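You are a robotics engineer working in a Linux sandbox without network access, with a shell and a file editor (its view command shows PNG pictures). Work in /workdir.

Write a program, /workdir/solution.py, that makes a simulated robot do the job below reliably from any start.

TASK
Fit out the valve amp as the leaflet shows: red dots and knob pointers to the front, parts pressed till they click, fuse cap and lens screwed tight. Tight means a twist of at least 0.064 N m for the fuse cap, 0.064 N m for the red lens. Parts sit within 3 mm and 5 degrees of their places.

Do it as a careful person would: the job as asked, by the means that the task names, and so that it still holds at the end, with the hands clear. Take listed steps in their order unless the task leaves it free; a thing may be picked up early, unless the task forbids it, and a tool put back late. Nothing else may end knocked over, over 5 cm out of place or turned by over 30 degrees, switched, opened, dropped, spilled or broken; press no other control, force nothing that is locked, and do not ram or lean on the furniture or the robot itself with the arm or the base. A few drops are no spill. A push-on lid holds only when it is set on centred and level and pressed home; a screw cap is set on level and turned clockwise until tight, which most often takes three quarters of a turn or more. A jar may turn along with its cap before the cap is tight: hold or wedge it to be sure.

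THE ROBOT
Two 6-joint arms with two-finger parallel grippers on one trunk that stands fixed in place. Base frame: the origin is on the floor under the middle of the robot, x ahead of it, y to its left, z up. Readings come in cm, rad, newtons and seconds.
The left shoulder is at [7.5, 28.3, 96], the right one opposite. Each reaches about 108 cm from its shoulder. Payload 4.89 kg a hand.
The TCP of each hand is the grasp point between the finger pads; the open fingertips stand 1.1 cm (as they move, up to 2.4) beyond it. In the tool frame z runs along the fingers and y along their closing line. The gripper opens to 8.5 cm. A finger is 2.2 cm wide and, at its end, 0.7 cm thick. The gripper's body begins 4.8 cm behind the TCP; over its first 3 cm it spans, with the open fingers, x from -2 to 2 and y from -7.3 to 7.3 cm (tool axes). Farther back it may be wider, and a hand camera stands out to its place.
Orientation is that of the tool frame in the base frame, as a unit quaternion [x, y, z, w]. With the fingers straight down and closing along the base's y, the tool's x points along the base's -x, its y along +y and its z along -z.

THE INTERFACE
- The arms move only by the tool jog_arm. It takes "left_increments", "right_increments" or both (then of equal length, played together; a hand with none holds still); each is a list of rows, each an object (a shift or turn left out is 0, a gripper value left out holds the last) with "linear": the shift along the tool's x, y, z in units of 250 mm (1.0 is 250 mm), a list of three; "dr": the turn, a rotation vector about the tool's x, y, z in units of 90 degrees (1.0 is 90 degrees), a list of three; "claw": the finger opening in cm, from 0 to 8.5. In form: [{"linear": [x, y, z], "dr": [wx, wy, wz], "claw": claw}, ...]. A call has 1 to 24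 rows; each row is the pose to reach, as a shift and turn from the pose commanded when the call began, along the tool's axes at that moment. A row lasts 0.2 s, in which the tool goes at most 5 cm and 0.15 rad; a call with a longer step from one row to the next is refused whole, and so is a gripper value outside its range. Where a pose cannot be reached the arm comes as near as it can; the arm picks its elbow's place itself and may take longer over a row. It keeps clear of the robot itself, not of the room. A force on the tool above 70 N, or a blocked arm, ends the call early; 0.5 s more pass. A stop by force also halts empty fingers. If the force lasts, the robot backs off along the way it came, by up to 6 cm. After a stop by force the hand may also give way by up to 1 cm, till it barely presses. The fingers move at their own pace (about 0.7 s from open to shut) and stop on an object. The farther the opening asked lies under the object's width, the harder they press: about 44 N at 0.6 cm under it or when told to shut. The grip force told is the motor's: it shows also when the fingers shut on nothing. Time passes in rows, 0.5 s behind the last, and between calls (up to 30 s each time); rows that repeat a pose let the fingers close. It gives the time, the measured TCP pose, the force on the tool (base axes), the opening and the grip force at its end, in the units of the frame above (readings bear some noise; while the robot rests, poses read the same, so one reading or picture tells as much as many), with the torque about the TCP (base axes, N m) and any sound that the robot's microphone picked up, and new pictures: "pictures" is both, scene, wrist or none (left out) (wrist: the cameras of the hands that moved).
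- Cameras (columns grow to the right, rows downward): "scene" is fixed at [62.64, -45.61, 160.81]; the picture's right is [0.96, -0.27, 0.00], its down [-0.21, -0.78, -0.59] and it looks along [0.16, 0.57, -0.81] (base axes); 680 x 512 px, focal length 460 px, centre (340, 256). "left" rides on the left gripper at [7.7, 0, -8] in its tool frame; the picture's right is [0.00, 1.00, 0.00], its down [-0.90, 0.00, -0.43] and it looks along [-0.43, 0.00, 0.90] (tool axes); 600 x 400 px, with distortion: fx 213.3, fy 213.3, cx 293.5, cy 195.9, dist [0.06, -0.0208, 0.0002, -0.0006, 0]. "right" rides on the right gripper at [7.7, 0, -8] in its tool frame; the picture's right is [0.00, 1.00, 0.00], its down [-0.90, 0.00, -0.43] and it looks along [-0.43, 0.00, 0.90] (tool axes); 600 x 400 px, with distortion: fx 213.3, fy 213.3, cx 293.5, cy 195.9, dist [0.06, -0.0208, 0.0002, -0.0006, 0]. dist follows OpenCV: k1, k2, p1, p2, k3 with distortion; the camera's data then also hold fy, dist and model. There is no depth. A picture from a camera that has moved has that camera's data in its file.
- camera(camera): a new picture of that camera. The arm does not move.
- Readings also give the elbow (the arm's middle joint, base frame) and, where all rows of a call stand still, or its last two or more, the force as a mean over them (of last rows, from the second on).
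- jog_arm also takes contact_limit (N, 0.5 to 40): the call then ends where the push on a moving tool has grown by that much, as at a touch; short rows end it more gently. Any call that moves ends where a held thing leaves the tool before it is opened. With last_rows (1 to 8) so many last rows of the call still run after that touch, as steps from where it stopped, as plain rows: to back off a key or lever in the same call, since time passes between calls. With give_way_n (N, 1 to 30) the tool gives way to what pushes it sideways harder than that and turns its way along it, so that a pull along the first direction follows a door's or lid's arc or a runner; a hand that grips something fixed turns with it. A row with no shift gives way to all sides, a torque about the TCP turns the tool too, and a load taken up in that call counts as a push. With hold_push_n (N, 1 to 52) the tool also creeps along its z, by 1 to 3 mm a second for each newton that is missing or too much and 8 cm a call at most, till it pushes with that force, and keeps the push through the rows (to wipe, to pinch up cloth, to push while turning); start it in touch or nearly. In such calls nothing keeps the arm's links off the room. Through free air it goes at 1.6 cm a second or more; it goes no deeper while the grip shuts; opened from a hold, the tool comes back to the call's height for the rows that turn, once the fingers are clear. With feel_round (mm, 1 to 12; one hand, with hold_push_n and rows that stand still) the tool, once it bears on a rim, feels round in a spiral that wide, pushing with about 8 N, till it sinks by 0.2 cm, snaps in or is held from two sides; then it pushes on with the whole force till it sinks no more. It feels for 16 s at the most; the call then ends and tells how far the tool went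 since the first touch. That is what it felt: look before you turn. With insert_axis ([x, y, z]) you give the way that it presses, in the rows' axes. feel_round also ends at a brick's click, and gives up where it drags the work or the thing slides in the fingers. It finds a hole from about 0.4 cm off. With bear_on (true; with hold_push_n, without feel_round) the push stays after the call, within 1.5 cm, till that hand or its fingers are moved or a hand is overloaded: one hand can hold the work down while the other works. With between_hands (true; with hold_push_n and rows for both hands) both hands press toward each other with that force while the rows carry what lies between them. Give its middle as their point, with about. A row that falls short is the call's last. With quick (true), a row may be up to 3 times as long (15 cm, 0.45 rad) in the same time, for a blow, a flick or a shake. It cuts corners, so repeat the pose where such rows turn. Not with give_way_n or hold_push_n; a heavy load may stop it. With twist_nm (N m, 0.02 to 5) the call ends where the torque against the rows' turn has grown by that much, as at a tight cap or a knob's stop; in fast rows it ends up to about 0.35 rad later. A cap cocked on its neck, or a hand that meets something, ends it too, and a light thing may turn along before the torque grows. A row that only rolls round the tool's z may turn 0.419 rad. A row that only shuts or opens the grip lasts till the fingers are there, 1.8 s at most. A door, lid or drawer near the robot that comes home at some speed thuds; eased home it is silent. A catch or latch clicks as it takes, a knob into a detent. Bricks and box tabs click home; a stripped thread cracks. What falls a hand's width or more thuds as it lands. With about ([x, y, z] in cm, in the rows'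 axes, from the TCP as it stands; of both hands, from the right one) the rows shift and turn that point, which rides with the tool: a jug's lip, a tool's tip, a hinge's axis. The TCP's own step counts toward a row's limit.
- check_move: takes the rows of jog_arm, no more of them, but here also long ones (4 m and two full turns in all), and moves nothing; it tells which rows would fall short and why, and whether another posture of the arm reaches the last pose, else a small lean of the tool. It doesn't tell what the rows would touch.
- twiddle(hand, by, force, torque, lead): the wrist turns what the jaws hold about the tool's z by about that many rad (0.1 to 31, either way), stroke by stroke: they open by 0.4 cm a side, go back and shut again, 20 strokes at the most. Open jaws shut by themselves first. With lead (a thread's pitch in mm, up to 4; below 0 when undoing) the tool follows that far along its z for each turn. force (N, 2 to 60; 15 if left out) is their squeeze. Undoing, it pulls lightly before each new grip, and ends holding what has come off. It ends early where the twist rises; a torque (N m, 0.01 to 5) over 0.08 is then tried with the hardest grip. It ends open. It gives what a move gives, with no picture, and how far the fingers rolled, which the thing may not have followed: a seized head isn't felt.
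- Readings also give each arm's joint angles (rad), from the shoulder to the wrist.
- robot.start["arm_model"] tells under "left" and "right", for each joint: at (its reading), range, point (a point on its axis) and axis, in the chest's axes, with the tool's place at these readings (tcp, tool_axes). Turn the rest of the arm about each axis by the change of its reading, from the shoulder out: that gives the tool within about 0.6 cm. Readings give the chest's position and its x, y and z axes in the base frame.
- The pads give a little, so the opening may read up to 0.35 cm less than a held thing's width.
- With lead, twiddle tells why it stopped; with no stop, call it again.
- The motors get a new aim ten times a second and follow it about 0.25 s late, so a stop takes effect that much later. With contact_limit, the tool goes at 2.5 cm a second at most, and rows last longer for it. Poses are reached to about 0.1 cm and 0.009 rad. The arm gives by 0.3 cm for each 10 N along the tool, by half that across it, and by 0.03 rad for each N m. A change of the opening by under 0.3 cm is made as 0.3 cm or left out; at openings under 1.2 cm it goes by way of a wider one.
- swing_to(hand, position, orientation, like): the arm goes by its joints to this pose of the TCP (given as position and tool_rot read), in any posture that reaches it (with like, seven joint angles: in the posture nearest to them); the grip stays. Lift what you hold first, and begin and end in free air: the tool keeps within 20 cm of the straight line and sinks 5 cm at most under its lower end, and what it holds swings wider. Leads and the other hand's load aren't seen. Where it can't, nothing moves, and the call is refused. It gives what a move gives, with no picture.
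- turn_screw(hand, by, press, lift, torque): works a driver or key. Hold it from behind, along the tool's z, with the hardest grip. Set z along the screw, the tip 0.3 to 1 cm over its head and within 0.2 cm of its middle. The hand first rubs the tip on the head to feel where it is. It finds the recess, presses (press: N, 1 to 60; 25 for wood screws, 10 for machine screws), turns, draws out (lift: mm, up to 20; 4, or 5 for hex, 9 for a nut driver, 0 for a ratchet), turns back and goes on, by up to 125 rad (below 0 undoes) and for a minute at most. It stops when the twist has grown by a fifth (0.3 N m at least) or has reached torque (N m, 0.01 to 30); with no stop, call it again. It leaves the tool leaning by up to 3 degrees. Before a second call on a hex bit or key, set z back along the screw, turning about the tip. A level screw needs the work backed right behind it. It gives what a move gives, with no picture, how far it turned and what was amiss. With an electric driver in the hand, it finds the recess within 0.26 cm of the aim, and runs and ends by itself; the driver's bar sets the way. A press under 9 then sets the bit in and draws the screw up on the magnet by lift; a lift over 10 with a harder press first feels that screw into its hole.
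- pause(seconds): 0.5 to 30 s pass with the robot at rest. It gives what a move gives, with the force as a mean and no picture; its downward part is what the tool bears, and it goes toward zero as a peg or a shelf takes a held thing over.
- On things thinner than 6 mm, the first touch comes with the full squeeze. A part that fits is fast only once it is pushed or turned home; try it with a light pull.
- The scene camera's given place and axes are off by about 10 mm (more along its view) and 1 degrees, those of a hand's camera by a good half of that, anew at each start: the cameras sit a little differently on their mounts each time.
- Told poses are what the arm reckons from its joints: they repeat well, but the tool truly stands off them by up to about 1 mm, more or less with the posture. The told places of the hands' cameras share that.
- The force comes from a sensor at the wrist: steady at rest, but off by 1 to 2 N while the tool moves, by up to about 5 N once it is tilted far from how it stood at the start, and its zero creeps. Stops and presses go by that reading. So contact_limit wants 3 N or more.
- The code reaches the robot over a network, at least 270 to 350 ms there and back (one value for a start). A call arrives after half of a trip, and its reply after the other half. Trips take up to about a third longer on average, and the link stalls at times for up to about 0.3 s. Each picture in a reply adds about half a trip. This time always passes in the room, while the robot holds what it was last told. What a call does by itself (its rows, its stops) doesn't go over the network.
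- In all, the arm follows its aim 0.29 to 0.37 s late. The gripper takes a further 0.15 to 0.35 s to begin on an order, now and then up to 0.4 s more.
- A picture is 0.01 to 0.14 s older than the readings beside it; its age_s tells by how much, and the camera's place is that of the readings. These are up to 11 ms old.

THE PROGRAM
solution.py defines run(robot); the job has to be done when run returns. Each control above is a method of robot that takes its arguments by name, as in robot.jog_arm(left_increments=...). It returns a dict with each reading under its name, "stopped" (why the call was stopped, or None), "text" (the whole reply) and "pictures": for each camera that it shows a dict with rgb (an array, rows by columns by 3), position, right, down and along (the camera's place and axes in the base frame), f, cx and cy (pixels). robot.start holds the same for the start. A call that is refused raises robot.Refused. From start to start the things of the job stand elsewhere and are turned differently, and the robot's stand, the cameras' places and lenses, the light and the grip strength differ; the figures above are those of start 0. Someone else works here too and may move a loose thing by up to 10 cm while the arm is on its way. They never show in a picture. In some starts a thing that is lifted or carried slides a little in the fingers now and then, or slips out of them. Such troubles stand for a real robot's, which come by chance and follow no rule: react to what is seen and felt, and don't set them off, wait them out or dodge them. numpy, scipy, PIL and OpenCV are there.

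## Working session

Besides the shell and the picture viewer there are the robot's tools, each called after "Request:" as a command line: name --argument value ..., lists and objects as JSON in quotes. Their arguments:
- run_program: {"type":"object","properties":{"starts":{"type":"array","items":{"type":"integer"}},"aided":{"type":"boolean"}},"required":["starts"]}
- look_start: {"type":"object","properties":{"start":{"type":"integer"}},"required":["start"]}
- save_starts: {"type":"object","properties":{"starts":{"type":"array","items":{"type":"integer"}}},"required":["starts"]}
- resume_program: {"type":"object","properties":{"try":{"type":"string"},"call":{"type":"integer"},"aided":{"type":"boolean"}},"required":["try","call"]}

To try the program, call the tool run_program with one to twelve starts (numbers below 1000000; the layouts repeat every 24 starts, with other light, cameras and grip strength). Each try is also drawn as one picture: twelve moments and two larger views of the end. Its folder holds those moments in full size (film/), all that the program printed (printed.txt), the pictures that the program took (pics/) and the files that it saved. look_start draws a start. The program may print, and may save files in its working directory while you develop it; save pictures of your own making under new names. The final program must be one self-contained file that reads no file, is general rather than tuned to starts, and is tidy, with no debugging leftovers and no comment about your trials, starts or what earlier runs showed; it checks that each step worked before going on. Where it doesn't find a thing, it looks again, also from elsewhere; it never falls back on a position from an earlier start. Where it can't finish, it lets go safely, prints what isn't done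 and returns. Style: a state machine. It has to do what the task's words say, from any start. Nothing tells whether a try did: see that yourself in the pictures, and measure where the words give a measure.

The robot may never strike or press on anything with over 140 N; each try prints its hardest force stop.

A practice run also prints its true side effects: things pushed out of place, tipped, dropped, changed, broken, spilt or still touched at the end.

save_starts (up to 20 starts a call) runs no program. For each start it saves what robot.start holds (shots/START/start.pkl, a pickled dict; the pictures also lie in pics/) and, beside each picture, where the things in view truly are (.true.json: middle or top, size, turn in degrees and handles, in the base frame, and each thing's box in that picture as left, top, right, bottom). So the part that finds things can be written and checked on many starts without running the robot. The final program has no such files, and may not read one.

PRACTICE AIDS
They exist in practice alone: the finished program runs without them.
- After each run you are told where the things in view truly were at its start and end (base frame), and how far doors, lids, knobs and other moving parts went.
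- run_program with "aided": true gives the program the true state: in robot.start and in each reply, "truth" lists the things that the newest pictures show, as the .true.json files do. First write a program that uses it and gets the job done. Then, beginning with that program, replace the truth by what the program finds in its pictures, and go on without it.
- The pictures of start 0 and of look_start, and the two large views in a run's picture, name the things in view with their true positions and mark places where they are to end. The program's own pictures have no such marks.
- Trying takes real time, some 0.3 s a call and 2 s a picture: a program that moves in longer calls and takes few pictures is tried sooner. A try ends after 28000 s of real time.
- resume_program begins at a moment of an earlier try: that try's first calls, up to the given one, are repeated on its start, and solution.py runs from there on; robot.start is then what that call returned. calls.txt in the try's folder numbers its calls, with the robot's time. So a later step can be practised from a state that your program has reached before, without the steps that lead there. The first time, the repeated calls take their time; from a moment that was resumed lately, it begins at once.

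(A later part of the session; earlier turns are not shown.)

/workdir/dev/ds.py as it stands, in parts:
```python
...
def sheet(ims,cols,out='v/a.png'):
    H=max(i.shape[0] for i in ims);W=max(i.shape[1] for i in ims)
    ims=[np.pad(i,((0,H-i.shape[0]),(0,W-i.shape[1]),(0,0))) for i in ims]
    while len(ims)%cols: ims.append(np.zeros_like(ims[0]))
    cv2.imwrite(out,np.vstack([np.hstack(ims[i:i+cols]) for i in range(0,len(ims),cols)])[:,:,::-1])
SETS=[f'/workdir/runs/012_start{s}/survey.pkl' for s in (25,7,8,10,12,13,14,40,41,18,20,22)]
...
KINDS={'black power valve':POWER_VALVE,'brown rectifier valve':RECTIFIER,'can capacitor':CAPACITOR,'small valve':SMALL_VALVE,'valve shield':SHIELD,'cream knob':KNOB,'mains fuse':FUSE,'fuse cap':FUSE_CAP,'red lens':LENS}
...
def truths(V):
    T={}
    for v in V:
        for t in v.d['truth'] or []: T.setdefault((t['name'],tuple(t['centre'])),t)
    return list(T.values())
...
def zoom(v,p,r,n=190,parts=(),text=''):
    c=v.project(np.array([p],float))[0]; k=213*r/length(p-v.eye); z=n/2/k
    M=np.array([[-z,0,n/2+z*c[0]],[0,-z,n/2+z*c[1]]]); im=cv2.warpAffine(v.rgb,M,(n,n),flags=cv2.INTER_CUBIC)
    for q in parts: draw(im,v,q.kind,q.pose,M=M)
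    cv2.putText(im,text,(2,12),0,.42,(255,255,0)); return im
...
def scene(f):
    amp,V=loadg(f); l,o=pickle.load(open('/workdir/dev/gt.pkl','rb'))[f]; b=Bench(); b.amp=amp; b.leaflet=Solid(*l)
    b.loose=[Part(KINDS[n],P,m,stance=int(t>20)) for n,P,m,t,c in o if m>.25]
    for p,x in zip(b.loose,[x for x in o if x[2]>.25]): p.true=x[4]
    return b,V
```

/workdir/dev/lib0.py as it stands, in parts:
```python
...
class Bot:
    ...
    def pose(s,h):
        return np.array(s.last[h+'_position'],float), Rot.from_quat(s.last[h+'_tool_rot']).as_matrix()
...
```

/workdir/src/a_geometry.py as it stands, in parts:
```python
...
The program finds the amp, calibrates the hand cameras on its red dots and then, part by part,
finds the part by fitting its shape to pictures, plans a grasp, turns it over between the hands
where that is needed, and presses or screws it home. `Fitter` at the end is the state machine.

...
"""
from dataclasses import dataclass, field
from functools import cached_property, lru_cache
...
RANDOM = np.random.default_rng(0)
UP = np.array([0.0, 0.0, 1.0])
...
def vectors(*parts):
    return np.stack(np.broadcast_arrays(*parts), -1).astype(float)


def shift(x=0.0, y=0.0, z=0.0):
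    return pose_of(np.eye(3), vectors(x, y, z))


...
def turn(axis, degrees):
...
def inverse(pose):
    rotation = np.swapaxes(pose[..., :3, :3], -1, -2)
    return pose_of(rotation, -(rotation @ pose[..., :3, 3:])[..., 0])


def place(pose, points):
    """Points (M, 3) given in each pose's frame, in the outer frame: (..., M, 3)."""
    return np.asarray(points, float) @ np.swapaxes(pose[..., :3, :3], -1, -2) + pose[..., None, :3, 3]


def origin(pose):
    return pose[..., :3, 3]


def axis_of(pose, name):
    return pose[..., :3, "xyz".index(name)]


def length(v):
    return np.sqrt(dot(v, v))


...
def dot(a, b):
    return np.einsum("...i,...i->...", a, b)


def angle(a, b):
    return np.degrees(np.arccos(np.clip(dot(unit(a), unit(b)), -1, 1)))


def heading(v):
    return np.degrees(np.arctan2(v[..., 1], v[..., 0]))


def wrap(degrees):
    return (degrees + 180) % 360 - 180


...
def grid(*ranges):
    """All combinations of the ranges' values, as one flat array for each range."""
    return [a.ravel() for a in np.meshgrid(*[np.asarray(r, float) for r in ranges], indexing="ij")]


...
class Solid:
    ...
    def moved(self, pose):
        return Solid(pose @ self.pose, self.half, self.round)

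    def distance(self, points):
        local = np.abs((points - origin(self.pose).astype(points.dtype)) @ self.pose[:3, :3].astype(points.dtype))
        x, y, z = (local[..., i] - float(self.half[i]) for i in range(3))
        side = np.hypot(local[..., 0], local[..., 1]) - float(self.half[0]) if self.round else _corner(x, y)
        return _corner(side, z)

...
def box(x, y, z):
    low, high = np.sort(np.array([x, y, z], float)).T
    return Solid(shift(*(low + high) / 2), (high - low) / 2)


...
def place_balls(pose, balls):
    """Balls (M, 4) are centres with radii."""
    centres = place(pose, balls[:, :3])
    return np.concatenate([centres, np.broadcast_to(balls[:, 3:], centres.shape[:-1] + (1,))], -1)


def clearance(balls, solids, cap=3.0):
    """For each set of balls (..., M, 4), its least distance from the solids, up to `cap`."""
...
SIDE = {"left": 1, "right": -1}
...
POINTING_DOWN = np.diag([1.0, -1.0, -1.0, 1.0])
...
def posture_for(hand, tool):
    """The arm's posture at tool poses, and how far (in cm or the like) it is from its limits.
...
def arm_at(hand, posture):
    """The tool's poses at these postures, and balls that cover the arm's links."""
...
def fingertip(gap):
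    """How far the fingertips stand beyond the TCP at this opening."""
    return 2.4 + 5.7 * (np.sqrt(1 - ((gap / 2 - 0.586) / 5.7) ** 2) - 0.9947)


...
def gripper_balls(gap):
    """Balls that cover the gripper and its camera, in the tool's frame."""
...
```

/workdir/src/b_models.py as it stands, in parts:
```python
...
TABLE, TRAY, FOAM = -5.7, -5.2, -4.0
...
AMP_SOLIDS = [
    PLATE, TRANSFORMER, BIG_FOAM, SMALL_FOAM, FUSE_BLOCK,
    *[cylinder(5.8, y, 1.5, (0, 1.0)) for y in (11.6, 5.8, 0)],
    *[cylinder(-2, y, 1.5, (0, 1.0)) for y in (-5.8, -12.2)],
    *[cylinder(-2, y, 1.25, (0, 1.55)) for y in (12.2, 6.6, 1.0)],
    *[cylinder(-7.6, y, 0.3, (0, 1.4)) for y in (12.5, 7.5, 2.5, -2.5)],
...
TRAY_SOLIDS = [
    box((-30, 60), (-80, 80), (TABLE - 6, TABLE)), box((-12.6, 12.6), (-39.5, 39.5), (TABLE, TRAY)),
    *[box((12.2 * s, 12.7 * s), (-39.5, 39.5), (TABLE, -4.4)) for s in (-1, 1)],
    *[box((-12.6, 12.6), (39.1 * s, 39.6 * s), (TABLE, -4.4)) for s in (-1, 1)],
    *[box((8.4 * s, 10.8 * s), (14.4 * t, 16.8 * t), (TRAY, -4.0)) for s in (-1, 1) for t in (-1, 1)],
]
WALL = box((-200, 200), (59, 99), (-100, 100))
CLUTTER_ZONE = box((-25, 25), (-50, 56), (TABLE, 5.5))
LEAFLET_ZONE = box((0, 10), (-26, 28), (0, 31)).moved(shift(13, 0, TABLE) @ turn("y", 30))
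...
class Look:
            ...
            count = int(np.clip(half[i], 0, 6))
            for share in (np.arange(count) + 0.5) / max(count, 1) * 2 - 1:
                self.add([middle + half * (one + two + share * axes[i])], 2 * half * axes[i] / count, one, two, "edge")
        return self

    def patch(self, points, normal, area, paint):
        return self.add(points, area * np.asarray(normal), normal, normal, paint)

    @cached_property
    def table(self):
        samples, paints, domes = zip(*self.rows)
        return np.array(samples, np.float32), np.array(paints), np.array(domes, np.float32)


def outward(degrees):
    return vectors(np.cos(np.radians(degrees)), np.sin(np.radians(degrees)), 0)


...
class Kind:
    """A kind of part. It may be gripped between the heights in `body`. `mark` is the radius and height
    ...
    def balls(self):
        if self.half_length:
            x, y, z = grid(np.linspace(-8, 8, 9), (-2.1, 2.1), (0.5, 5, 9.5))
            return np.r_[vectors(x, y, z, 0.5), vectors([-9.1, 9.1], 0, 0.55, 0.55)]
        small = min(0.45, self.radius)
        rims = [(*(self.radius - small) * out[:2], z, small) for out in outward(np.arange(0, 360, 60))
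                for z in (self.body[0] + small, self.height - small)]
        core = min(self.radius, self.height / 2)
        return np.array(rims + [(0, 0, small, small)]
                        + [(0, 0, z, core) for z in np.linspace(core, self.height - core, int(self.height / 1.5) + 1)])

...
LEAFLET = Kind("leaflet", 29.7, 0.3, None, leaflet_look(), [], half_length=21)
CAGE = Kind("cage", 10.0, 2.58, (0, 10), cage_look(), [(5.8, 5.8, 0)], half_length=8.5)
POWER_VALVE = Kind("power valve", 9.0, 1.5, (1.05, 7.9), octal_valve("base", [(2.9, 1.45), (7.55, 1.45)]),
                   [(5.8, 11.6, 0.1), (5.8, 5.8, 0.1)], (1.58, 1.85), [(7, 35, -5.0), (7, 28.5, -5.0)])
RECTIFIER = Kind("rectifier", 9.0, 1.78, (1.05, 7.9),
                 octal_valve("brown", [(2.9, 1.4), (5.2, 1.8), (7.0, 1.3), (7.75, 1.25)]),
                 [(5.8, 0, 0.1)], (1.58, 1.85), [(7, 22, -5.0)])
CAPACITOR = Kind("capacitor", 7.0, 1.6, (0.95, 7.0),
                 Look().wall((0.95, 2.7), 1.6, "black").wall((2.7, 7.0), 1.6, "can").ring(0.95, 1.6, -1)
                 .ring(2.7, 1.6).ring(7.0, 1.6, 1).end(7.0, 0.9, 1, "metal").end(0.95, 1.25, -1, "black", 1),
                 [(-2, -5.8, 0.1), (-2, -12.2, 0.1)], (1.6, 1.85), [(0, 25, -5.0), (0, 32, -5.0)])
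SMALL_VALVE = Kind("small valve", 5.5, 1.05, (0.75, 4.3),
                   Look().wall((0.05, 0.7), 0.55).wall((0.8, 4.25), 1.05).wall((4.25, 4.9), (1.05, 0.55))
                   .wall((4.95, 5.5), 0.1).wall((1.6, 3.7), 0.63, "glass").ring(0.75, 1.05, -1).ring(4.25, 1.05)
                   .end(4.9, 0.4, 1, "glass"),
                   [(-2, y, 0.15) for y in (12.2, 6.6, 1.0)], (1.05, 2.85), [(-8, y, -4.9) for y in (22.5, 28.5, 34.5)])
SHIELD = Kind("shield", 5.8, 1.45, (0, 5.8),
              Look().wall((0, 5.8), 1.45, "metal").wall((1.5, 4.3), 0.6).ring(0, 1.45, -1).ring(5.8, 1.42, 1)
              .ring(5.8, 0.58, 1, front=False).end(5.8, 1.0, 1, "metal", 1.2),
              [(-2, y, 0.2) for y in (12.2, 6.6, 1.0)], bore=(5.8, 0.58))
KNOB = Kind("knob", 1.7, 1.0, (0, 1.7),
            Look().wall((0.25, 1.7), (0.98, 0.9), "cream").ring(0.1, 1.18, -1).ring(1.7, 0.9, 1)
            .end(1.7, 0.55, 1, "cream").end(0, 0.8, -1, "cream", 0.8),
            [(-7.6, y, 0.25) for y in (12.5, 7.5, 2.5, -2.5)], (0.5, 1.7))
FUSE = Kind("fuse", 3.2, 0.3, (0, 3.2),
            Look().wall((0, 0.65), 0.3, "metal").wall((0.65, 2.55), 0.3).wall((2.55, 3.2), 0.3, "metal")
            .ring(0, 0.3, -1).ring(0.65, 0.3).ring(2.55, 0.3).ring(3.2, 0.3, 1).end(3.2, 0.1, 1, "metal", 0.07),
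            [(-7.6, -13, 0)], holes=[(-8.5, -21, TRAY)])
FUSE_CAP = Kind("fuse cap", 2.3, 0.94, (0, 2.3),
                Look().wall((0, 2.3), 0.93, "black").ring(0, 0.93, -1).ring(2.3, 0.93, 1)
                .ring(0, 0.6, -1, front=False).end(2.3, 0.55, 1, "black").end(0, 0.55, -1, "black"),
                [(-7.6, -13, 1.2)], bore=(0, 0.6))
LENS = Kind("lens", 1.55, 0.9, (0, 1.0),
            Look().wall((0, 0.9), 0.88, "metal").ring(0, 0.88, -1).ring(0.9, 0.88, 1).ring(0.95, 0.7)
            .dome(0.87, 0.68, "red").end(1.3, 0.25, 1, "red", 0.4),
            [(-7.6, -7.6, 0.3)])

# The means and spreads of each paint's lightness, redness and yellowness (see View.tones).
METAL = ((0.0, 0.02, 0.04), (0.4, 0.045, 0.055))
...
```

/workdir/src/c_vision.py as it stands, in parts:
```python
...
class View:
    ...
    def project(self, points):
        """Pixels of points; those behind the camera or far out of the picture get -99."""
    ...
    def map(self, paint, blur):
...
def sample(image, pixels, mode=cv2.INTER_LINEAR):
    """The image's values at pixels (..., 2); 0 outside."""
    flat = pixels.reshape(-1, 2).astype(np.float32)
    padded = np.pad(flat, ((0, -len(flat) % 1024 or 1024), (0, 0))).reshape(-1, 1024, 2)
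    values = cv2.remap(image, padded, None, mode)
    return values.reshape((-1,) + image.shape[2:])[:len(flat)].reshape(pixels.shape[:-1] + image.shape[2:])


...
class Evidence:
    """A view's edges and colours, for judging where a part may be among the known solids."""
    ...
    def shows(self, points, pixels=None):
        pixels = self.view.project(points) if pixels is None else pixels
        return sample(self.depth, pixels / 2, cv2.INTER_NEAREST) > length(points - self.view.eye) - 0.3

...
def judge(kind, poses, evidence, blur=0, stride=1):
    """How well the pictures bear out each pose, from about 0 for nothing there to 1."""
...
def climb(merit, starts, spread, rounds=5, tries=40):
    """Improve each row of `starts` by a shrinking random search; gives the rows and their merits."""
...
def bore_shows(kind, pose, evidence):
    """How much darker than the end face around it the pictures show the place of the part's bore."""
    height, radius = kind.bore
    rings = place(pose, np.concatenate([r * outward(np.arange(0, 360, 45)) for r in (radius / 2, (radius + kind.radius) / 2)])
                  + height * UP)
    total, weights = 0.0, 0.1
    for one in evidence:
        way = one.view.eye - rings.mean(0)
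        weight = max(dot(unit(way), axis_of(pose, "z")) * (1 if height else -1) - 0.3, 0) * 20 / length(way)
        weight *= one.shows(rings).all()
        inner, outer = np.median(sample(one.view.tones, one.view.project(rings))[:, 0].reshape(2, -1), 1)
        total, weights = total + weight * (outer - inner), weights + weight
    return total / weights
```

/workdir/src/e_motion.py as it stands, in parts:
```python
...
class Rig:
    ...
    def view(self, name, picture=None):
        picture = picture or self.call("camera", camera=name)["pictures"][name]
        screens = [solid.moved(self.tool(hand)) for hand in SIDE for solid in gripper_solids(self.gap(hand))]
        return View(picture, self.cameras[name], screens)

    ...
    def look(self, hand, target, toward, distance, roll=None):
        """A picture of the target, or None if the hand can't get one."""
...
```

```bash
cd /workdir && python - <<'E'
s=open('src/c_vision.py').read()
s=s.replace("weight * (outer - inner), weights","weight * (outer - inner - 0.2), weights")
s=s.replace('"""How much darker than the end face around it the pictures show the place of the part\'s bore."""','"""Above 0 if the pictures show the bore where this pose has it, below 0 if they show none there."""')
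open('src/c_vision.py','w').write(s)
s=open('src/b_models.py').read()
s=s.replace("""            x, y, z = grid(np.linspace(-8, 8, 9), (-2.1, 2.1), (0.5, 5, 9.5))
            return np.r_[vectors(x, y, z, 0.5), vectors([-9.1, 9.1], 0, 0.55, 0.55)]""","""            x, y, z = grid(np.linspace(-8.3, 8.3, 9), (-2.4, 2.4), np.linspace(0.2, 9.8, 4))
            return np.r_[vectors(x, y, z, 0.2), vectors([-9.1, 9.1], 0, 0.55, 0.55)]""")
s=s.replace('CAGE = Kind("cage", 10.0, 2.58, (0, 10)','CAGE = Kind("cage", 10.0, 2.6, (7.2, 10)')
s=s.replace('"power valve", 9.0, 1.5,','"power valve", 9.0, 1.45,')
s=s.replace('KNOB = Kind("knob", 1.7, 1.0, (0, 1.7)','KNOB = Kind("knob", 1.7, 1.0, (0.3, 1.7)')
s=s.replace("""    @cached_property
    def solid(self):
        if self.half_length:""","""    @property
    def width(self):
        return 2 * self.radius

    @cached_property
    def solid(self):
        if self.half_length:""")
s=s.replace("# The means and spreads","""ORDER = (POWER_VALVE, RECTIFIER, CAGE, CAPACITOR, SMALL_VALVE, SHIELD, KNOB, FUSE, FUSE_CAP, LENS)
PLAINEST_FIRST = (CAGE, RECTIFIER, POWER_VALVE, CAPACITOR, KNOB, FUSE_CAP, LENS, SHIELD, SMALL_VALVE, FUSE)
SCREWED = (FUSE_CAP, LENS)

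# The means and spreads""")
open('src/b_models.py','w').write(s)
E
cat > src/d_bench.py <<'E'


# ---------------------------------------------------------------- what is known of the bench

UPRIGHT, LYING, INVERTED, IN_HOLE = range(4)
CELL, CORNER, CELLS = 0.25, np.array([-26.0, -56.0]), (232, 464)
FAINT, PLAIN = 0.17, 0.34


@dataclass(eq=False)
class Part:
    """A part with its pose. `spot` tells how it rests (see `resting`), `merit` how well it was
    seen there, and `marked` whether the pose's x axis is known to point at its dot or pointer."""
    kind: Kind
    pose: np.ndarray
    spot: np.ndarray = None
    merit: float = 0.0
    marked: bool = False

    @property
    def stance(self):
        return self.spot[3]

    @property
    def middle(self):
        return place(self.pose, [self.kind.height / 2 * UP])[0]

    @property
    def solid(self):
        return self.kind.solid.moved(self.pose)

    @property
    def balls(self):
        return place_balls(self.pose, self.kind.balls)

    def overlaps(self, other):
        depth = -min(clearance(self.balls, [other.solid]), clearance(other.balls, [self.solid]))
        return depth > min(0.5, self.kind.radius)


@lru_cache(None)
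def rest_map(radius, rolling):
    """How high a disc (or, if `rolling`, the lowest point of a ball) rests at each cell of the amp's frame."""
    if radius:
        cells = int(radius / CELL)
        away = CELL * np.hypot(*np.ogrid[-cells:cells + 1, -cells:cells + 1])
        bulge = (np.sqrt(np.maximum(radius ** 2 - away ** 2, 0)) - radius) * rolling
        return grey_dilation(rest_map(0, False), footprint=away <= radius, structure=bulge)
    points = vectors(*(CORNER[:, None, None] + CELL * np.indices(CELLS)), 0)
    heights = np.full(CELLS, TABLE, np.float32)
    for solid in AMP_SOLIDS + TRAY_SOLIDS:
        under = solid.distance(points + origin(solid.pose) * UP) <= 0
        heights[under] = np.maximum(heights[under], origin(solid.pose)[2] + solid.half[2])
    return heights


def level_at(points, radius=0, rolling=False):
    cells = np.clip((points[..., :2] - CORNER) / CELL, 0, np.array(CELLS) - 1)
    return sample(rest_map(radius, rolling), cells[..., ::-1])


def resting(kind, spots):
    """Poses, in the amp's frame, for spots: rows of x, y, heading, stance, extra height and extra pitch."""
    x, y, yaw, stance, rise, pitch = np.asarray(spots, float).T
    centre, arm = vectors(x, y, 0), 0.3 * kind.height
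    tail, middle, head = (level_at(centre + offset * outward(yaw), kind.radius, True) for offset in (-arm, 0, arm))
    slope = np.clip(np.degrees(np.arctan2(head - tail, 2 * arm)), -15, 15) * (middle < (head + tail) / 2 + 0.3)
    foot = level_at(centre + kind.radius * outward(yaw + 90)) if kind is CAGE else level_at(centre, 0.4)
    if kind.holes:
        foot[stance == IN_HOLE] = kind.holes[0][2]
    z = np.where(stance == LYING, np.maximum(middle, (head + tail) / 2) + kind.radius, foot + kind.height / 2)
    tip = np.select([stance == LYING, stance == INVERTED], [90 - slope, 180]) + pitch
    return shift(x, y, z + rise) @ turn("z", yaw) @ turn("y", tip) @ shift(z=-kind.height / 2)


def flipped(spot):
    """The same spot with the part's ends swapped."""
    x, y, yaw, stance, rise, pitch = spot
    if stance == LYING:
        return np.array([x, y, yaw + 180, stance, rise, -pitch])
    return np.array([x, y, yaw, {UPRIGHT: INVERTED, INVERTED: UPRIGHT, IN_HOLE: IN_HOLE}[stance], rise, pitch])


def hole_spots(kind):
    return np.reshape([(x, y, 180, IN_HOLE, 0, 0) for x, y, _ in kind.holes], (-1, 6))


class Bench:
    """The amp, the leaflet and the parts, as far as they are known. Fitted parts are in the amp's frame."""

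    def __init__(self):
        self.amp, self.leaflet, self.surveyed = None, None, False
        self.loose, self.fitted = [], []

    def solids(self, but=None):
        solids = [solid.moved(self.amp) for solid in AMP_SOLIDS + TRAY_SOLIDS + [part.solid for part in self.fitted]]
        return solids + [part.solid for part in self.loose if part is not but] + [self.leaflet] * bool(self.leaflet)

    def obstacles(self, but=None):
        guards = [WALL] + [LEAFLET_ZONE] * (not self.leaflet) + [CLUTTER_ZONE] * (not self.surveyed)
        return self.solids(but) + [solid.moved(self.amp) for solid in guards]

    def evidence(self, views, but=None):
        solids = self.solids(but)
        return [Evidence(view, solids) for view in views]

    def missing(self, kind):
        return len(kind.seats) - sum(part.kind is kind for part in self.loose + self.fitted)

    def parts_at(self, kind, spots, merits=None):
        merits = np.zeros(len(spots)) if merits is None else merits
        return [Part(kind, *values) for values in zip(self.amp @ resting(kind, spots), spots, merits)]

    def seat(self, kind, place_on_amp):
        """The part as it is to sit, with its mark to the front."""
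        return Part(kind, self.amp @ shift(*place_on_amp) @ turn("z", 90 if kind is CAGE else 180))

    def rise(self, part):
        """How far the part has to go straight up to be clear of what is around it."""
        rises = np.arange(12, 1.9, -0.25)
        room = clearance(place_balls(shift(z=rises) @ part.pose, part.kind.balls), self.solids(part))
        return rises[np.minimum.accumulate(room) > 0.9].min(initial=rises[0])

    def stands(self, kind, stance, but=None):
        """Free places on the tray or the amp where a part can be set down, the roomiest first."""
        others = [part.solid for part in self.loose if part is not but]
        if stance == UPRIGHT and kind.holes:
            holes = self.parts_at(kind, hole_spots(kind))
            return [part for part in holes if clearance(part.balls, others) > 0.4]
        headings = (0, 90) if stance == LYING or kind is CAGE else (180,)
        spots = vectors(*grid(np.arange(-11, 11.1, 0.5), np.arange(-38, 39), headings), stance, 0, 0)
        balls = place_balls(resting(kind, spots), kind.balls)
        flat = level_at(balls, 0.5 if kind is CAGE else 0.9).max(1) - level_at(balls).min(1) < 0.05
        spots, balls = spots[flat], balls[flat]
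        balls[..., :3] = place(self.amp, balls[..., :3])
        room = np.minimum(clearance(balls, others, 4), clearance(balls + [0, 0, 4, 0], self.solids(but), 4))
        chosen = []
        for i in np.argsort(0.02 * spots[:, 0] - room):
            alike = spots[chosen][spots[chosen, 2] == spots[i, 2]]
            if room[i] > 1.2 and not (length(alike[:, :2] - spots[i, :2]) < 7).any():
                chosen.append(i)
        spots = spots[chosen[:12]]
        return self.parts_at(kind, np.r_[spots, spots + [0, 0, 180, 0, 0, 0]] if stance == LYING else spots)

    def find_leaflet(self, views):
        def poses(rows):
            return self.amp @ shift(rows[:, 0], rows[:, 1], TABLE) @ turn("z", 90 + rows[:, 2]) @ turn("x", rows[:, 3])

        evidence = self.evidence(views)
        rows = vectors(*grid(np.arange(13, 32), np.arange(-12, 16), np.arange(-24, 25, 3)), 30)
        rows = rows[np.argsort(-judge(LEAFLET, poses(rows), evidence, 4))[:10]]
        rows, merits = climb(lambda rows: judge(LEAFLET, poses(rows), evidence, 2), rows, [0.5, 0.5, 1.5, 2])
        if merits.max() > PLAIN:
            self.leaflet = box((-21.3, 21.3), (-2, 0.3), (0, 30)).moved(poses(rows)[merits.argmax()])

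    def likely_spots(self, kind, evidence, near):
        """A grid of ways that the part may stand or lie, where the pictures show its colour and some edge."""
        step = float(np.clip(0.45 * kind.radius, 0.25, 1))
        x, y = grid(np.arange(-22, 27, step), np.arange(-52, 59, step))
        floor = place(self.amp, vectors(x, y, TABLE + 3))
        wanted = self.leaflet.distance(floor) > 1 if self.leaflet else np.ones(len(x), bool)
        if near is not None:
            wanted &= length((floor - near)[:, :2]) < 14
        x, y = x[wanted], y[wanted]
        paints = set(kind.look.table[1]) - {"edge"}
        ways = [(UPRIGHT, range(0, 180, 10))] if kind is CAGE else [
            (UPRIGHT, [0]), (INVERTED, [0]), (LYING, range(0, 360, 15 if kind.height > 3 else 30))]
        spots = [hole_spots(kind)]
        for stance, headings in ways:
            middles = place(self.amp @ resting(kind, vectors(x, y, 0, stance, 0, 0)), [kind.height / 2 * UP])[:, 0]
            votes = np.zeros((3, len(x)))
            for one in evidence:
                pixels = one.view.project(middles)
                colour = np.max([sample(one.view.map(paint, 1.5), pixels) for paint in paints], 0)
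                votes += np.array([np.ones(len(x)), colour, sample(one.view.busy, pixels)]) * (
                    one.shows(middles, pixels) / length(middles - one.view.eye) ** 2)
            likely = np.flatnonzero((votes[1] > -0.25 * votes[0]) & (votes[2] > 0.3 * votes[0]))
            index, yaw = grid(likely, headings)
            spots.append(vectors(x[index.astype(int)], y[index.astype(int)], yaw, stance, 0, 0))
        return np.concatenate(spots)

    def refine(self, kind, spots, evidence):
        """Let the spots move to where the pictures fit best; gives parts, best first."""
        lying = spots[:, 3] == LYING
        swings = (lying | (kind is CAGE)) * 18 / max(kind.height, 2)
        free = vectors(0.25, 0.25, swings, 0, 0.08 * lying + 0.03, 0.7 * swings * lying)[:, None]
        free *= np.clip(kind.radius, 0.6, 1.3) * np.where(spots[:, 3] == IN_HOLE, 0.4, 1)[:, None, None]

        def merit(rows, blur):
            doubt = 0.03 * (rows[:, 4] / 0.3) ** 2 + 0.02 * (rows[:, 5] / 8) ** 2
            return judge(kind, self.amp @ resting(kind, rows), evidence, blur) - np.minimum(doubt, 0.03 + 0.15 * doubt)

        spots = climb(lambda rows: merit(rows, 1.5), spots, 1.2 * free, 3, 24)[0]
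        spots, merits = climb(lambda rows: merit(rows, 0), spots, 0.4 * free, 4, 32)
        return sorted(self.parts_at(kind, spots, merits), key=lambda part: -part.merit)

    def search(self, kind, views, near=None):
        """Places where a part of this kind may be, best first: in its holes, then anywhere or near a point."""
        evidence = self.evidence(views)
        if kind.holes:
            yield from (part for part in self.refine(kind, hole_spots(kind), evidence) if part.merit > FAINT)
        spots = self.likely_spots(kind, evidence, near)
        if not len(spots):
            return
        for stride, keep in ((5, 3000), (1, 600)):
            spots = spots[np.argsort(-judge(kind, self.amp @ resting(kind, spots), evidence, 2.5, stride))[:keep]]
        chosen = spots[:1]
        for spot in spots:
            alike = chosen[(chosen[:, 3] == spot[3]) & (np.abs(wrap(chosen[:, 2] - spot[2])) < 50)]
            if len(chosen) < 36 and not (length(alike[:, :2] - spot[:2]) < kind.radius).any():
                chosen = np.r_[chosen, [spot]]
        yield from (part for part in self.refine(kind, chosen, evidence) if part.merit > FAINT)

    def polish(self, part, views):
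        """The part as these views show it at about its spot, whichever way round that is."""
        kind, evidence = part.kind, self.evidence(views, part)
        along = np.r_[outward(part.spot[2])[:2], 0, 0, 0, 0] * (part.stance == LYING) * min(0.1 * kind.height, 0.7)
        spots = np.array([part.spot + step * along for step in (-2, -1, 0, 0, 1, 2)])
        ways = [self.refine(kind, spots, evidence)[0]]
        if part.stance != IN_HOLE and kind not in (CAGE, FUSE):
            ways += self.refine(kind, np.array([flipped(spot) for spot in spots]), evidence)[:1]
        return max(ways, key=lambda way: way.merit + (0.3 * bore_shows(kind, way.pose, evidence) if kind.bore else 0))

    def vanished(self, views):
        """The loose parts that these views should show well, but don't."""
        gone = []
        for part in self.loose:
            close = [view for view in views if length(view.eye - part.middle) < 30]
            balls = part.balls[:, :3]
            evidence = [one for one in self.evidence(close, part) if one.shows(balls + 0.3 * UP).mean() > 0.6]
            if len(evidence) > 1 and part.kind is not FUSE and judge(part.kind, part.pose[None], evidence, 1.5)[0] < 0.08:
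                gone.append(part)
        return gone
E
cat > src/f_planning.py <<'E'


# ---------------------------------------------------------------- planning grasps

BACK_OFF, SET_DOWN_COST = 5.0, 3.0


@dataclass
class Plan:
    """One move of a part: `grasp` is the tool's pose in the part's frame, `target` where the part goes."""
    cost: float
    hand: str = None
    grasp: np.ndarray = None
    target: Part = None


@lru_cache(None)
def turns_of(kind):
    """The angles about its axis at which a part can be gripped: the cage and a knob only by their flats."""
    return np.arange(0, 360, 180) if kind is CAGE else np.arange(15, 360, 30) if kind is KNOB else np.arange(0, 360, 15)


@lru_cache(None)
def grips_of(kind):
    """The ways to pinch a part across its axis: tool poses by grip and turn, and each grip's tilt and cost."""
    tilts = [0, 180] + [sign * tilt for sign in (-1, 1) for tilt in (15, 30, 38, 45, 53, 60, 75, 90, 105, 120, 135)]
    heights = np.linspace(*kind.body, int(np.clip(np.ptp(kind.body) / 0.7, 3, 6)) + 2)[1:-1]
    offsets = np.linspace(-6, 6, 7) if kind is CAGE else [0]
    tilt, height, bite, offset = grid(tilts, heights, (0.25, 0.6, 1.0, 1.4), offsets)
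    tip = fingertip(kind.width)
    grips = shift(offset, 0, height) @ turn("y", tilt) @ POINTING_DOWN @ shift(z=bite - tip)
    axis = vectors(offset[:, None], 0, np.linspace(*kind.body, 60))
    x, _, z = np.moveaxis((axis - origin(grips)[:, None]) @ grips[:, :3, :3], -1, 0)
    touching = (np.abs(x) < 1.05) & (z < tip - 0.1) & (z > tip - 3.6)
    contact = touching.mean(1) * np.ptp(kind.body)
    room = clearance(place_balls(grips, gripper_balls(kind.width + 0.8)), [kind.solid])
    good = (contact > min(1.0, 0.5 * np.ptp(kind.body))) & (room > 0.3)
    cost = np.maximum(2.4 - contact, 0) + 0.12 * np.abs(offset) + 0.15 / bite
    return turn("z", turns_of(kind)) @ grips[good, None], tilt[good], cost[good]


class Planner:
    """Chooses hands, grasps and, where a part can't go to its seat in one move, places to set it down."""

    def __init__(self, bench):
        self.bench, self.hands, self.boldness = bench, list(SIDE), 0.0

    def strain(self, hand, kind, tools, rise, solids):
        """How awkward it is to come to, and go from, each of these grips; infinite where it can't be done."""
        cost = np.full(tools.shape[:-2], np.inf)
        lean = angle(axis_of(tools, "z"), -UP)
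        these = np.flatnonzero(lean < 63)
        tools = tools.reshape(-1, 4, 4)[these]
        postures, slack = posture_for(hand, np.array([tools, tools @ shift(z=-BACK_OFF), shift(z=rise) @ tools]))
        slack, balls = slack.min(0), gripper_balls(kind.width + 0.6)
        good = np.flatnonzero(slack > 0.7)
        close = clearance(place_balls(tools[good], balls), solids, 1)
        good, close = good[close > 0.08], close[close > 0.08]
        ways = [shift(z=up) @ tools[good] for up in np.arange(0.8, rise, 1.6)]
        ways += [tools[good] @ shift(z=-back) for back in (1.5, 3.2, BACK_OFF)]
        room = clearance(place_balls(np.array(ways), balls), solids, 1).min(0)
        room = np.minimum(room, clearance(arm_at(hand, postures[0, good])[1], solids, 2) - 1)
        cost.flat[these[good]] = np.where(room > 0.08, (lean.flat[these[good]] / 30) ** 2 + 1.5 / slack[good]
                                          + 0.1 / close + 0.3 / np.maximum(room, 0.08), np.inf)
        return cost

    def strains(self, part, but, wanted=None):
        """The strain by hand, grip and turn for a part that rests, or is to rest, like this."""
        grasps, _, base = grips_of(part.kind)
        solids, rise = self.bench.obstacles(but), self.bench.rise(part, but)
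        costs = np.full((len(self.hands),) + grasps.shape[:2], np.inf)
        for i, hand in enumerate(self.hands):
            these = np.s_[:] if wanted is None else wanted[i]
            costs[i, these] = self.strain(hand, part.kind, part.pose @ grasps[these], rise, solids) + base[these, None] / 2
        return costs + self.boldness * RANDOM.uniform(size=costs.shape)

    def at_seat(self, seat, but):
        """Strains at the seat, for grips that can press or screw and that show the hand's camera the dot."""
        kind, tilt = seat.kind, grips_of(seat.kind)[1]
        steep = np.abs(tilt) <= (0 if kind in SCREWED else 45)
        costs = self.strains(seat, but, [steep] * len(self.hands)) + (tilt[:, None] / 30) ** 2
        if kind.mark and kind is not KNOB:
            away = np.abs(wrap(turns_of(kind)))
            costs += np.where(away <= 45, (away / 40) ** 2, np.inf) + 1.0 * (tilt[:, None] < 0)
        return costs

    def move(self, part, source, target, there, same_turn=False):
        """The cheapest move to the target; the part is turned about its axis as suits the arm, unless `same_turn`."""
        kind = part.kind
        costs = source + (there if same_turn else there.min(2, keepdims=True))
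        hand, grip, start = np.unravel_index(costs.argmin(), costs.shape)
        turned = turns_of(kind)[start if same_turn else there[hand, grip].argmin()] - turns_of(kind)[start]
        target = replace(target, pose=target.pose @ turn("z", turned))
        return Plan(costs.min(), self.hands[hand], grips_of(kind)[0][grip, start], target)

    def plan(self, part, seat):
        """The first move of the cheapest way to bring the part to its seat."""
        kind = part.kind
        source, onward = self.strains(part, part), self.at_seat(seat, part)
        best = self.move(part, source, seat, onward, True) if part.marked else (
            Plan(np.inf) if kind.mark else self.move(part, source, seat, onward))
        onward = onward.min(2)
        for moves, stance in enumerate((UPRIGHT,) if kind is CAGE else (UPRIGHT, LYING, LYING), 1):
            if best.cost < (moves + 1) * SET_DOWN_COST or np.isinf(source.min()):
                break
            wanted = np.isfinite(source.min(2)) | np.isfinite(onward) | (stance == UPRIGHT)
            nearer = onward
            for stand in self.bench.stands(kind, stance, part):
                there = self.strains(stand, part, wanted)
                there += (there.min(2) + onward).min() + SET_DOWN_COST
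                nearer = np.minimum(nearer, there.min(2))
                option = self.move(part, source, stand, there, part.marked and stance == UPRIGHT)
                if option.cost < best.cost and length(stand.middle - part.middle) + abs(stand.stance - part.stance) > 1:
                    best = option
            onward = nearer
        return best

    def put_aside(self, hand, held):
        """The easiest place to set down a part as the hand holds it."""
        kind, best = held.kind, Plan(np.inf)
        for stance in (UPRIGHT,) if kind is CAGE else (UPRIGHT, LYING):
            for stand in self.bench.stands(kind, stance):
                poses = stand.pose @ turn("z", turns_of(kind))
                costs = self.strain(hand, kind, poses @ inverse(held.pose), self.bench.rise(stand), self.bench.obstacles())
                costs += stance * SET_DOWN_COST + self.boldness * RANDOM.uniform()
                if costs.min() < best.cost:
                    best = Plan(costs.min(), hand, inverse(held.pose), replace(stand, pose=poses[costs.argmin()]))
        return best

    def opening(self, kind, tool, but=None):
        """How far to open the fingers around a part: they stay as far from other things as from it."""
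        for margin in (0.9, 0.7, 0.55, 0.42):
            balls = place_balls(shift(z=margin) @ tool, gripper_balls(kind.width + 2 * margin))
            if clearance(balls, self.bench.obstacles(but)) > 0.7 * margin:
                return kind.width + 2 * margin
        return kind.width + 0.6
E
python - <<'E'
s=open('/workdir/src/a_geometry.py').read()
s=s.replace("import dataclass, field","import dataclass, field, replace")
s=s.replace("""finds the part by fitting its shape to pictures, plans a grasp, turns it over between the hands
where that is needed, and presses or screws it home.""","""finds the part by fitting its shape to pictures, plans a grasp, sets the part down and takes it
anew where that is needed, and presses or screws it home.""")
open('/workdir/src/a_geometry.py','w').write(s)
s=open('/workdir/src/d_bench.py').read()
s=s.replace("def rise(self, part):","def rise(self, part, but=None):").replace("part.kind.balls), self.solids(part))","part.kind.balls), self.solids(but))")
open('/workdir/src/d_bench.py','w').write(s)
s=open('/workdir/dev/ds.py').read()
s=s.replace("Part(KINDS[n],P,m,stance=int(t>20))","Part(KINDS[n],P,spot_of(KINDS[n],inverse(amp)@P,t),m)")
s+='''
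def spot_of(kind,P,t):
    c=place(P,[kind.height/2*UP])[0]; st=LYING if t>20 else IN_HOLE if any(length(c[:2]-h[:2])<.6 for h in np.reshape(kind.holes,(-1,3))) else UPRIGHT
    s=np.array([c[0],c[1],heading(axis_of(P,'z' if t>20 else 'x')),st,0,0]); Q=resting(kind,[s])[0]
    s[4]=c[2]-place(Q,[kind.height/2*UP])[0,2]; s[5]=angle(axis_of(P,'z'),UP)-angle(axis_of(Q,'z'),UP); return s
'''
open('/workdir/dev/ds.py','w').write(s)
E
cat > dev/plantest.py <<'E'
exec(open('dev/ds.py').read())
from multiprocessing import Pool
def job(f):
    b,V=scene(f); b.surveyed=True; T=truths(V); out=[]; pl=Planner(b); t0=time.time()
    for p in b.loose:
        if p.kind.mark and p.stance!=LYING:
            t=[t for t in T if np.allclose(t['centre'],p.true)][0]; p.pose=p.pose@turn('z',t['yaw']-90-heading(axis_of(p.pose,'x'))); p.marked=True
    for kind in ORDER:
        for s in kind.seats:
            seat=b.seat(kind,s); C=[p for p in b.loose if p.kind is kind]
            p=max(C,key=lambda p:np.isfinite(pl.strains(p,p)).mean()); txt=kind.name[:3]+' '
            for k in range(4):
                P=pl.plan(p,seat)
                if np.isinf(P.cost): txt+='FAIL'; break
                txt+='%s%d'%(P.hand[0],round(angle(axis_of(P.grasp,'z'),-UP)))+('(%.0f)'%P.cost if P.cost>6 and k==0 else '')
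                if P.target.spot is None: break
                txt+='>%s%.0f,%.0f>'%('ULIH'[int(P.target.stance)],*P.target.spot[:2])
                b.loose.remove(p); p=P.target; p.marked=bool(kind.mark) and p.stance!=LYING; b.loose.append(p)
            b.loose.remove(p); b.fitted.append(Part(kind,inverse(b.amp)@seat.pose))
            if '>' in txt or 'FAIL' in txt or '(' in txt or not txt.endswith(('l0','r0')): out.append(txt)
    return f[-18:-11]+' %.0fs '%(time.time()-t0)+' | '.join(out)
with Pool(2) as p:
    for r in p.imap(job,[SETS[int(i)] for i in sys.argv[1:]]): print(r,flush=True)
E
time OMP_NUM_THREADS=1 python dev/plantest.py 0 1 7 8
```

```text
start25 63s cag l15 | cap l90(12)>L-6,12>l45>H0,32>l0 | cap l60(11)>H0,32>l0 | sma l45(10)>H-8,28>l0 | shi r38(9) | shi r90(15)>L4,-12>r30 | shi FAIL | kno r15 | kno r15
_start7 99s cag r15 | cap l45(10)>H0,25>l0 | cap l90(12)>L-6,12>l45>H0,25>l0 | sma FAIL | shi r60(12)>U-9,22>l0 | shi r90(13)>L6,-12>l30 | shi r90(13)>L6,-10>r30
start40 66s cap r45(10)>H0,25>r0 | cap r90(13)>L-6,8>r45>H0,25>r0 | shi r30(8) | shi r60(11)>U4,-12>r0 | shi r60(11)>U-9,29>r0 | fus r15
start41 40s pow l15 | rec l15 | cag l30 | cap l45(10)>H0,25>l0 | cap l45(11)>H0,32>l0 | shi r15(6)>U-9,5>l0 | shi r60(14)>U-9,5>l0 | shi FAIL | kno r30(6) | kno r15 | kno r15 | kno r15
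real	2m20.097s
user	4m16.793s
sys	0m9.429s
```

```bash
cd /workdir && cat > /tmp/v.py <<'E'
exec(open('dev/ds.py').read())
np.set_printoptions(precision=1,suppress=True,linewidth=170)
ims=[]
for i,kind in ((0,SHIELD),(1,SMALL_VALVE),(8,SHIELD)):
    b,V=scene(SETS[i]); b.surveyed=True; pl=Planner(b)
    for k in ORDER[:ORDER.index(kind)]:
        b.loose=[p for p in b.loose if p.kind is not k]; b.fitted+=[Part(k,inverse(b.amp)@b.seat(k,s).pose) for s in k.seats]
    for p in [p for p in b.loose if p.kind is kind]:
        S=pl.strains(p,p); G,tilt,_=grips_of(kind); T=p.pose@G; up=angle(axis_of(T,'z'),-UP)<63
        reach=[(posture_for(h,T[up])[1]>.7) for h in SIDE]; cl=clearance(place_balls(T[up],gripper_balls(kind.width+.6)),b.obstacles(p),1)
        print(i,p.spot,p.middle,np.isfinite(S).sum(),sorted(set(tilt[np.isfinite(S).any((0,2))].astype(int).tolist())),'reach',[r.sum() for r in reach],'clear',(cl>.08).sum(),'best',[cl[r].max(initial=-9).round(2) for r in reach])
        if np.isfinite(S).sum()<20:
            for v in sorted(V,key=lambda v:length(v.eye-p.middle))[:3]: ims.append(zoom(v,p.middle,9,260,[p]))
sheet(ims,5)
E
python /tmp/v.py
```

```text
0 [   8.6  -21.8 -146.9    1.    -0.     1.5] [90.1 -8.3 75.9] 241 [-90, -75, -60, -53, -45, 38, 45, 53, 60, 75, 90] reach [np.int64(1132), np.int64(1927)] clear 274 best [np.float32(0.57), np.float32(1.0)]
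0 [ 16.3 -30.3  60.7   1.   -0.    0.1] [ 97.7 -16.9  75.5] 104 [-135, -120, -105, -90, 90, 105, 120, 135] reach [np.int64(0), np.int64(1048)] clear 378 best [np.float32(-9.0), np.float32(0.99)]
0 [ 14.5 -21.3  94.6   1.   -0.1  -0. ] [95.9 -7.8 75.4] 0 [] reach [np.int64(696), np.int64(968)] clear 28 best [np.float32(-0.76), np.float32(-0.45)]
1 [-7.9 34.5 -0.   3.  -0.   0. ] [68.5 38.1 77.5] 2258 [-60, -53, -45, -38, -30, -15, 0, 15, 30, 38, 45, 53, 60] reach [np.int64(5510), np.int64(1035)] clear 3289 best [np.float32(1.0), np.float32(1.0)]
1 [-8.  28.5 -0.   3.   0.1  0. ] [68.5 32.  77.6] 3506 [-60, -53, -45, -38, -30, -15, 0, 15, 30, 38, 45, 53, 60] reach [np.int64(5582), np.int64(1761)] clear 3108 best [np.float32(1.0), np.float32(1.0)]
1 [  -5.2   17.7 -156.     1.    -2.4    8.3] [71.2 21.2 75.4] 0 [] reach [np.int64(2720), np.int64(1544)] clear 0 best [np.float32(-0.34), np.float32(-0.48)]
8 [ 14.2 -26.   89.9   1.    0.   -1.3] [100.7 -12.4  75.4] 0 [] reach [np.int64(0), np.int64(790)] clear 42 best [np.float32(-9.0), np.float32(-0.37)]
8 [ 16.1 -33.9 -91.5   1.   -0.   -1. ] [102.5 -20.3  75.3] 32 [-75, -60, -53, 53, 60, 75] reach [np.int64(0), np.int64(990)] clear 384 best [np.float32(-9.0), np.float32(0.18)]
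8 [  8.9 -30.8  -0.    0.   -0.    0. ] [ 95.3 -17.3  77.3] 2002 [-60, -53, -45, -38, -30, -15, 15, 30, 38, 45, 53, 60] reach [np.int64(146), np.int64(2860)] clear 5319 best [np.float32(1.0), np.float32(1.0)]
```

View /workdir/v/a.png

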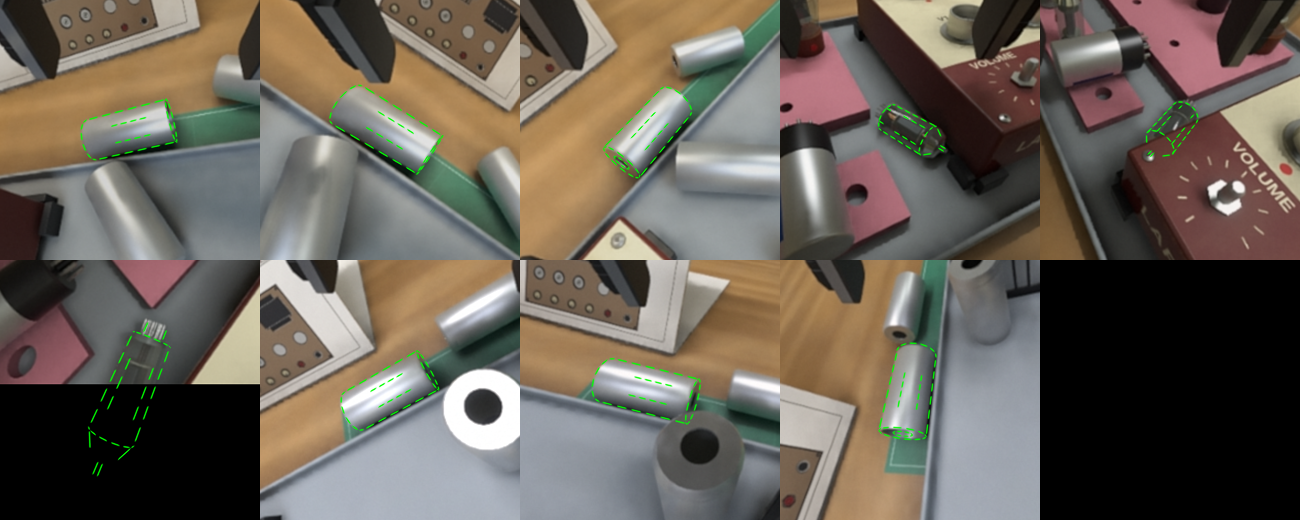

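```bash
cd /workdir && python - <<'E'
s=open('src/d_bench.py').read()
s=s.replace("""    tail, middle, head = (level_at(centre + offset * outward(yaw), kind.radius, True) for offset in (-arm, 0, arm))
""","""    points = np.array([centre + offset * outward(yaw) for offset in (-arm, 0, arm)])
    rolled, below = level_at(points, kind.radius, True), level_at(centre)
    tail, middle, head = np.where(rolled > below + 2.5, below, rolled)
""")
open('src/d_bench.py','w').write(s)
E
cat > /tmp/v.py <<'E'
exec(open('dev/ds.py').read())
np.set_printoptions(precision=2,suppress=True,linewidth=170)
b,V=scene(SETS[1]); b.surveyed=True; kind=SMALL_VALVE
p=max([p for p in b.loose if p.kind is kind],key=lambda p:p.stance==LYING); W=sorted(V,key=lambda v:length(v.eye-p.middle))[:5]
p2=b.polish(p,W); print(p2.spot,p2.merit,p2.middle,p.true); b.loose.remove(p); p=p2
b.loose=[q for q in b.loose if q.kind not in(CAPACITOR,POWER_VALVE,RECTIFIER)]; S=b.obstacles()
N=60000; U=lambda a,c:RANDOM.uniform(a,c,N)
for name in('across','ends'):
  for m in (.3,.15):
    if name=='across':
        R=np.array([U(-50,50),U(35,145),U(1,4),U(.3,1),U(-1,1)*(m>.2)*.15]).T; w=2.1
        T=p.pose@turn('z',R[:,0]+180)@shift(0,R[:,4],R[:,2])@turn('y',R[:,1])@POINTING_DOWN@shift(z=R[:,3]-fingertip(w))
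    else:
        R=np.array([U(-50,50),U(-15,15),U(-.8,.8),U(.3,1),U(-15,15)]).T; w=5.5
        T=p.pose@shift(z=2.75)@turn('z',R[:,0])@turn('x',90)@turn('y',-90)@POINTING_DOWN@turn('z',R[:,1])@turn('x',R[:,4])@shift(R[:,2],0,R[:,3]-fingertip(w))
    c=clearance(place_balls(T,gripper_balls(w+2*m)),S,1); i=np.argsort(-c)[:2]; print(name,m,c[i],R[i],angle(axis_of(T[i],'z'),-UP))
E
python /tmp/v.py
```

```text
[  -5.54   17.79 -151.41    1.     -0.04   -3.45] 0.21377728066112756 [70.9  21.33 75.48] [71.2 21.2 75.5]
across 0.3 [ 0.02 -0.01] [[  7.73 106.42   1.08   0.31   0.14]
 [  7.59 108.91   1.12   0.31   0.13]] [21.28 23.57]
across 0.15 [0.06 0.03] [[  7.66 104.98   1.05   0.32  -0.  ]
 [  6.48 107.59   1.23   0.3    0.  ]] [19.93 21.99]
ends 0.3 [-0.23 -0.23] [[-9.97 14.86  0.67  0.33 -8.22]
 [19.01 14.96 -0.26  0.33 11.21]] [ 9.01 21.44]
ends 0.15 [-0.17 -0.19] [[21.88 14.56 -0.38  0.31 14.9 ]
 [21.11 14.37 -0.25  0.4  12.63]] [25.28 23.73]
```

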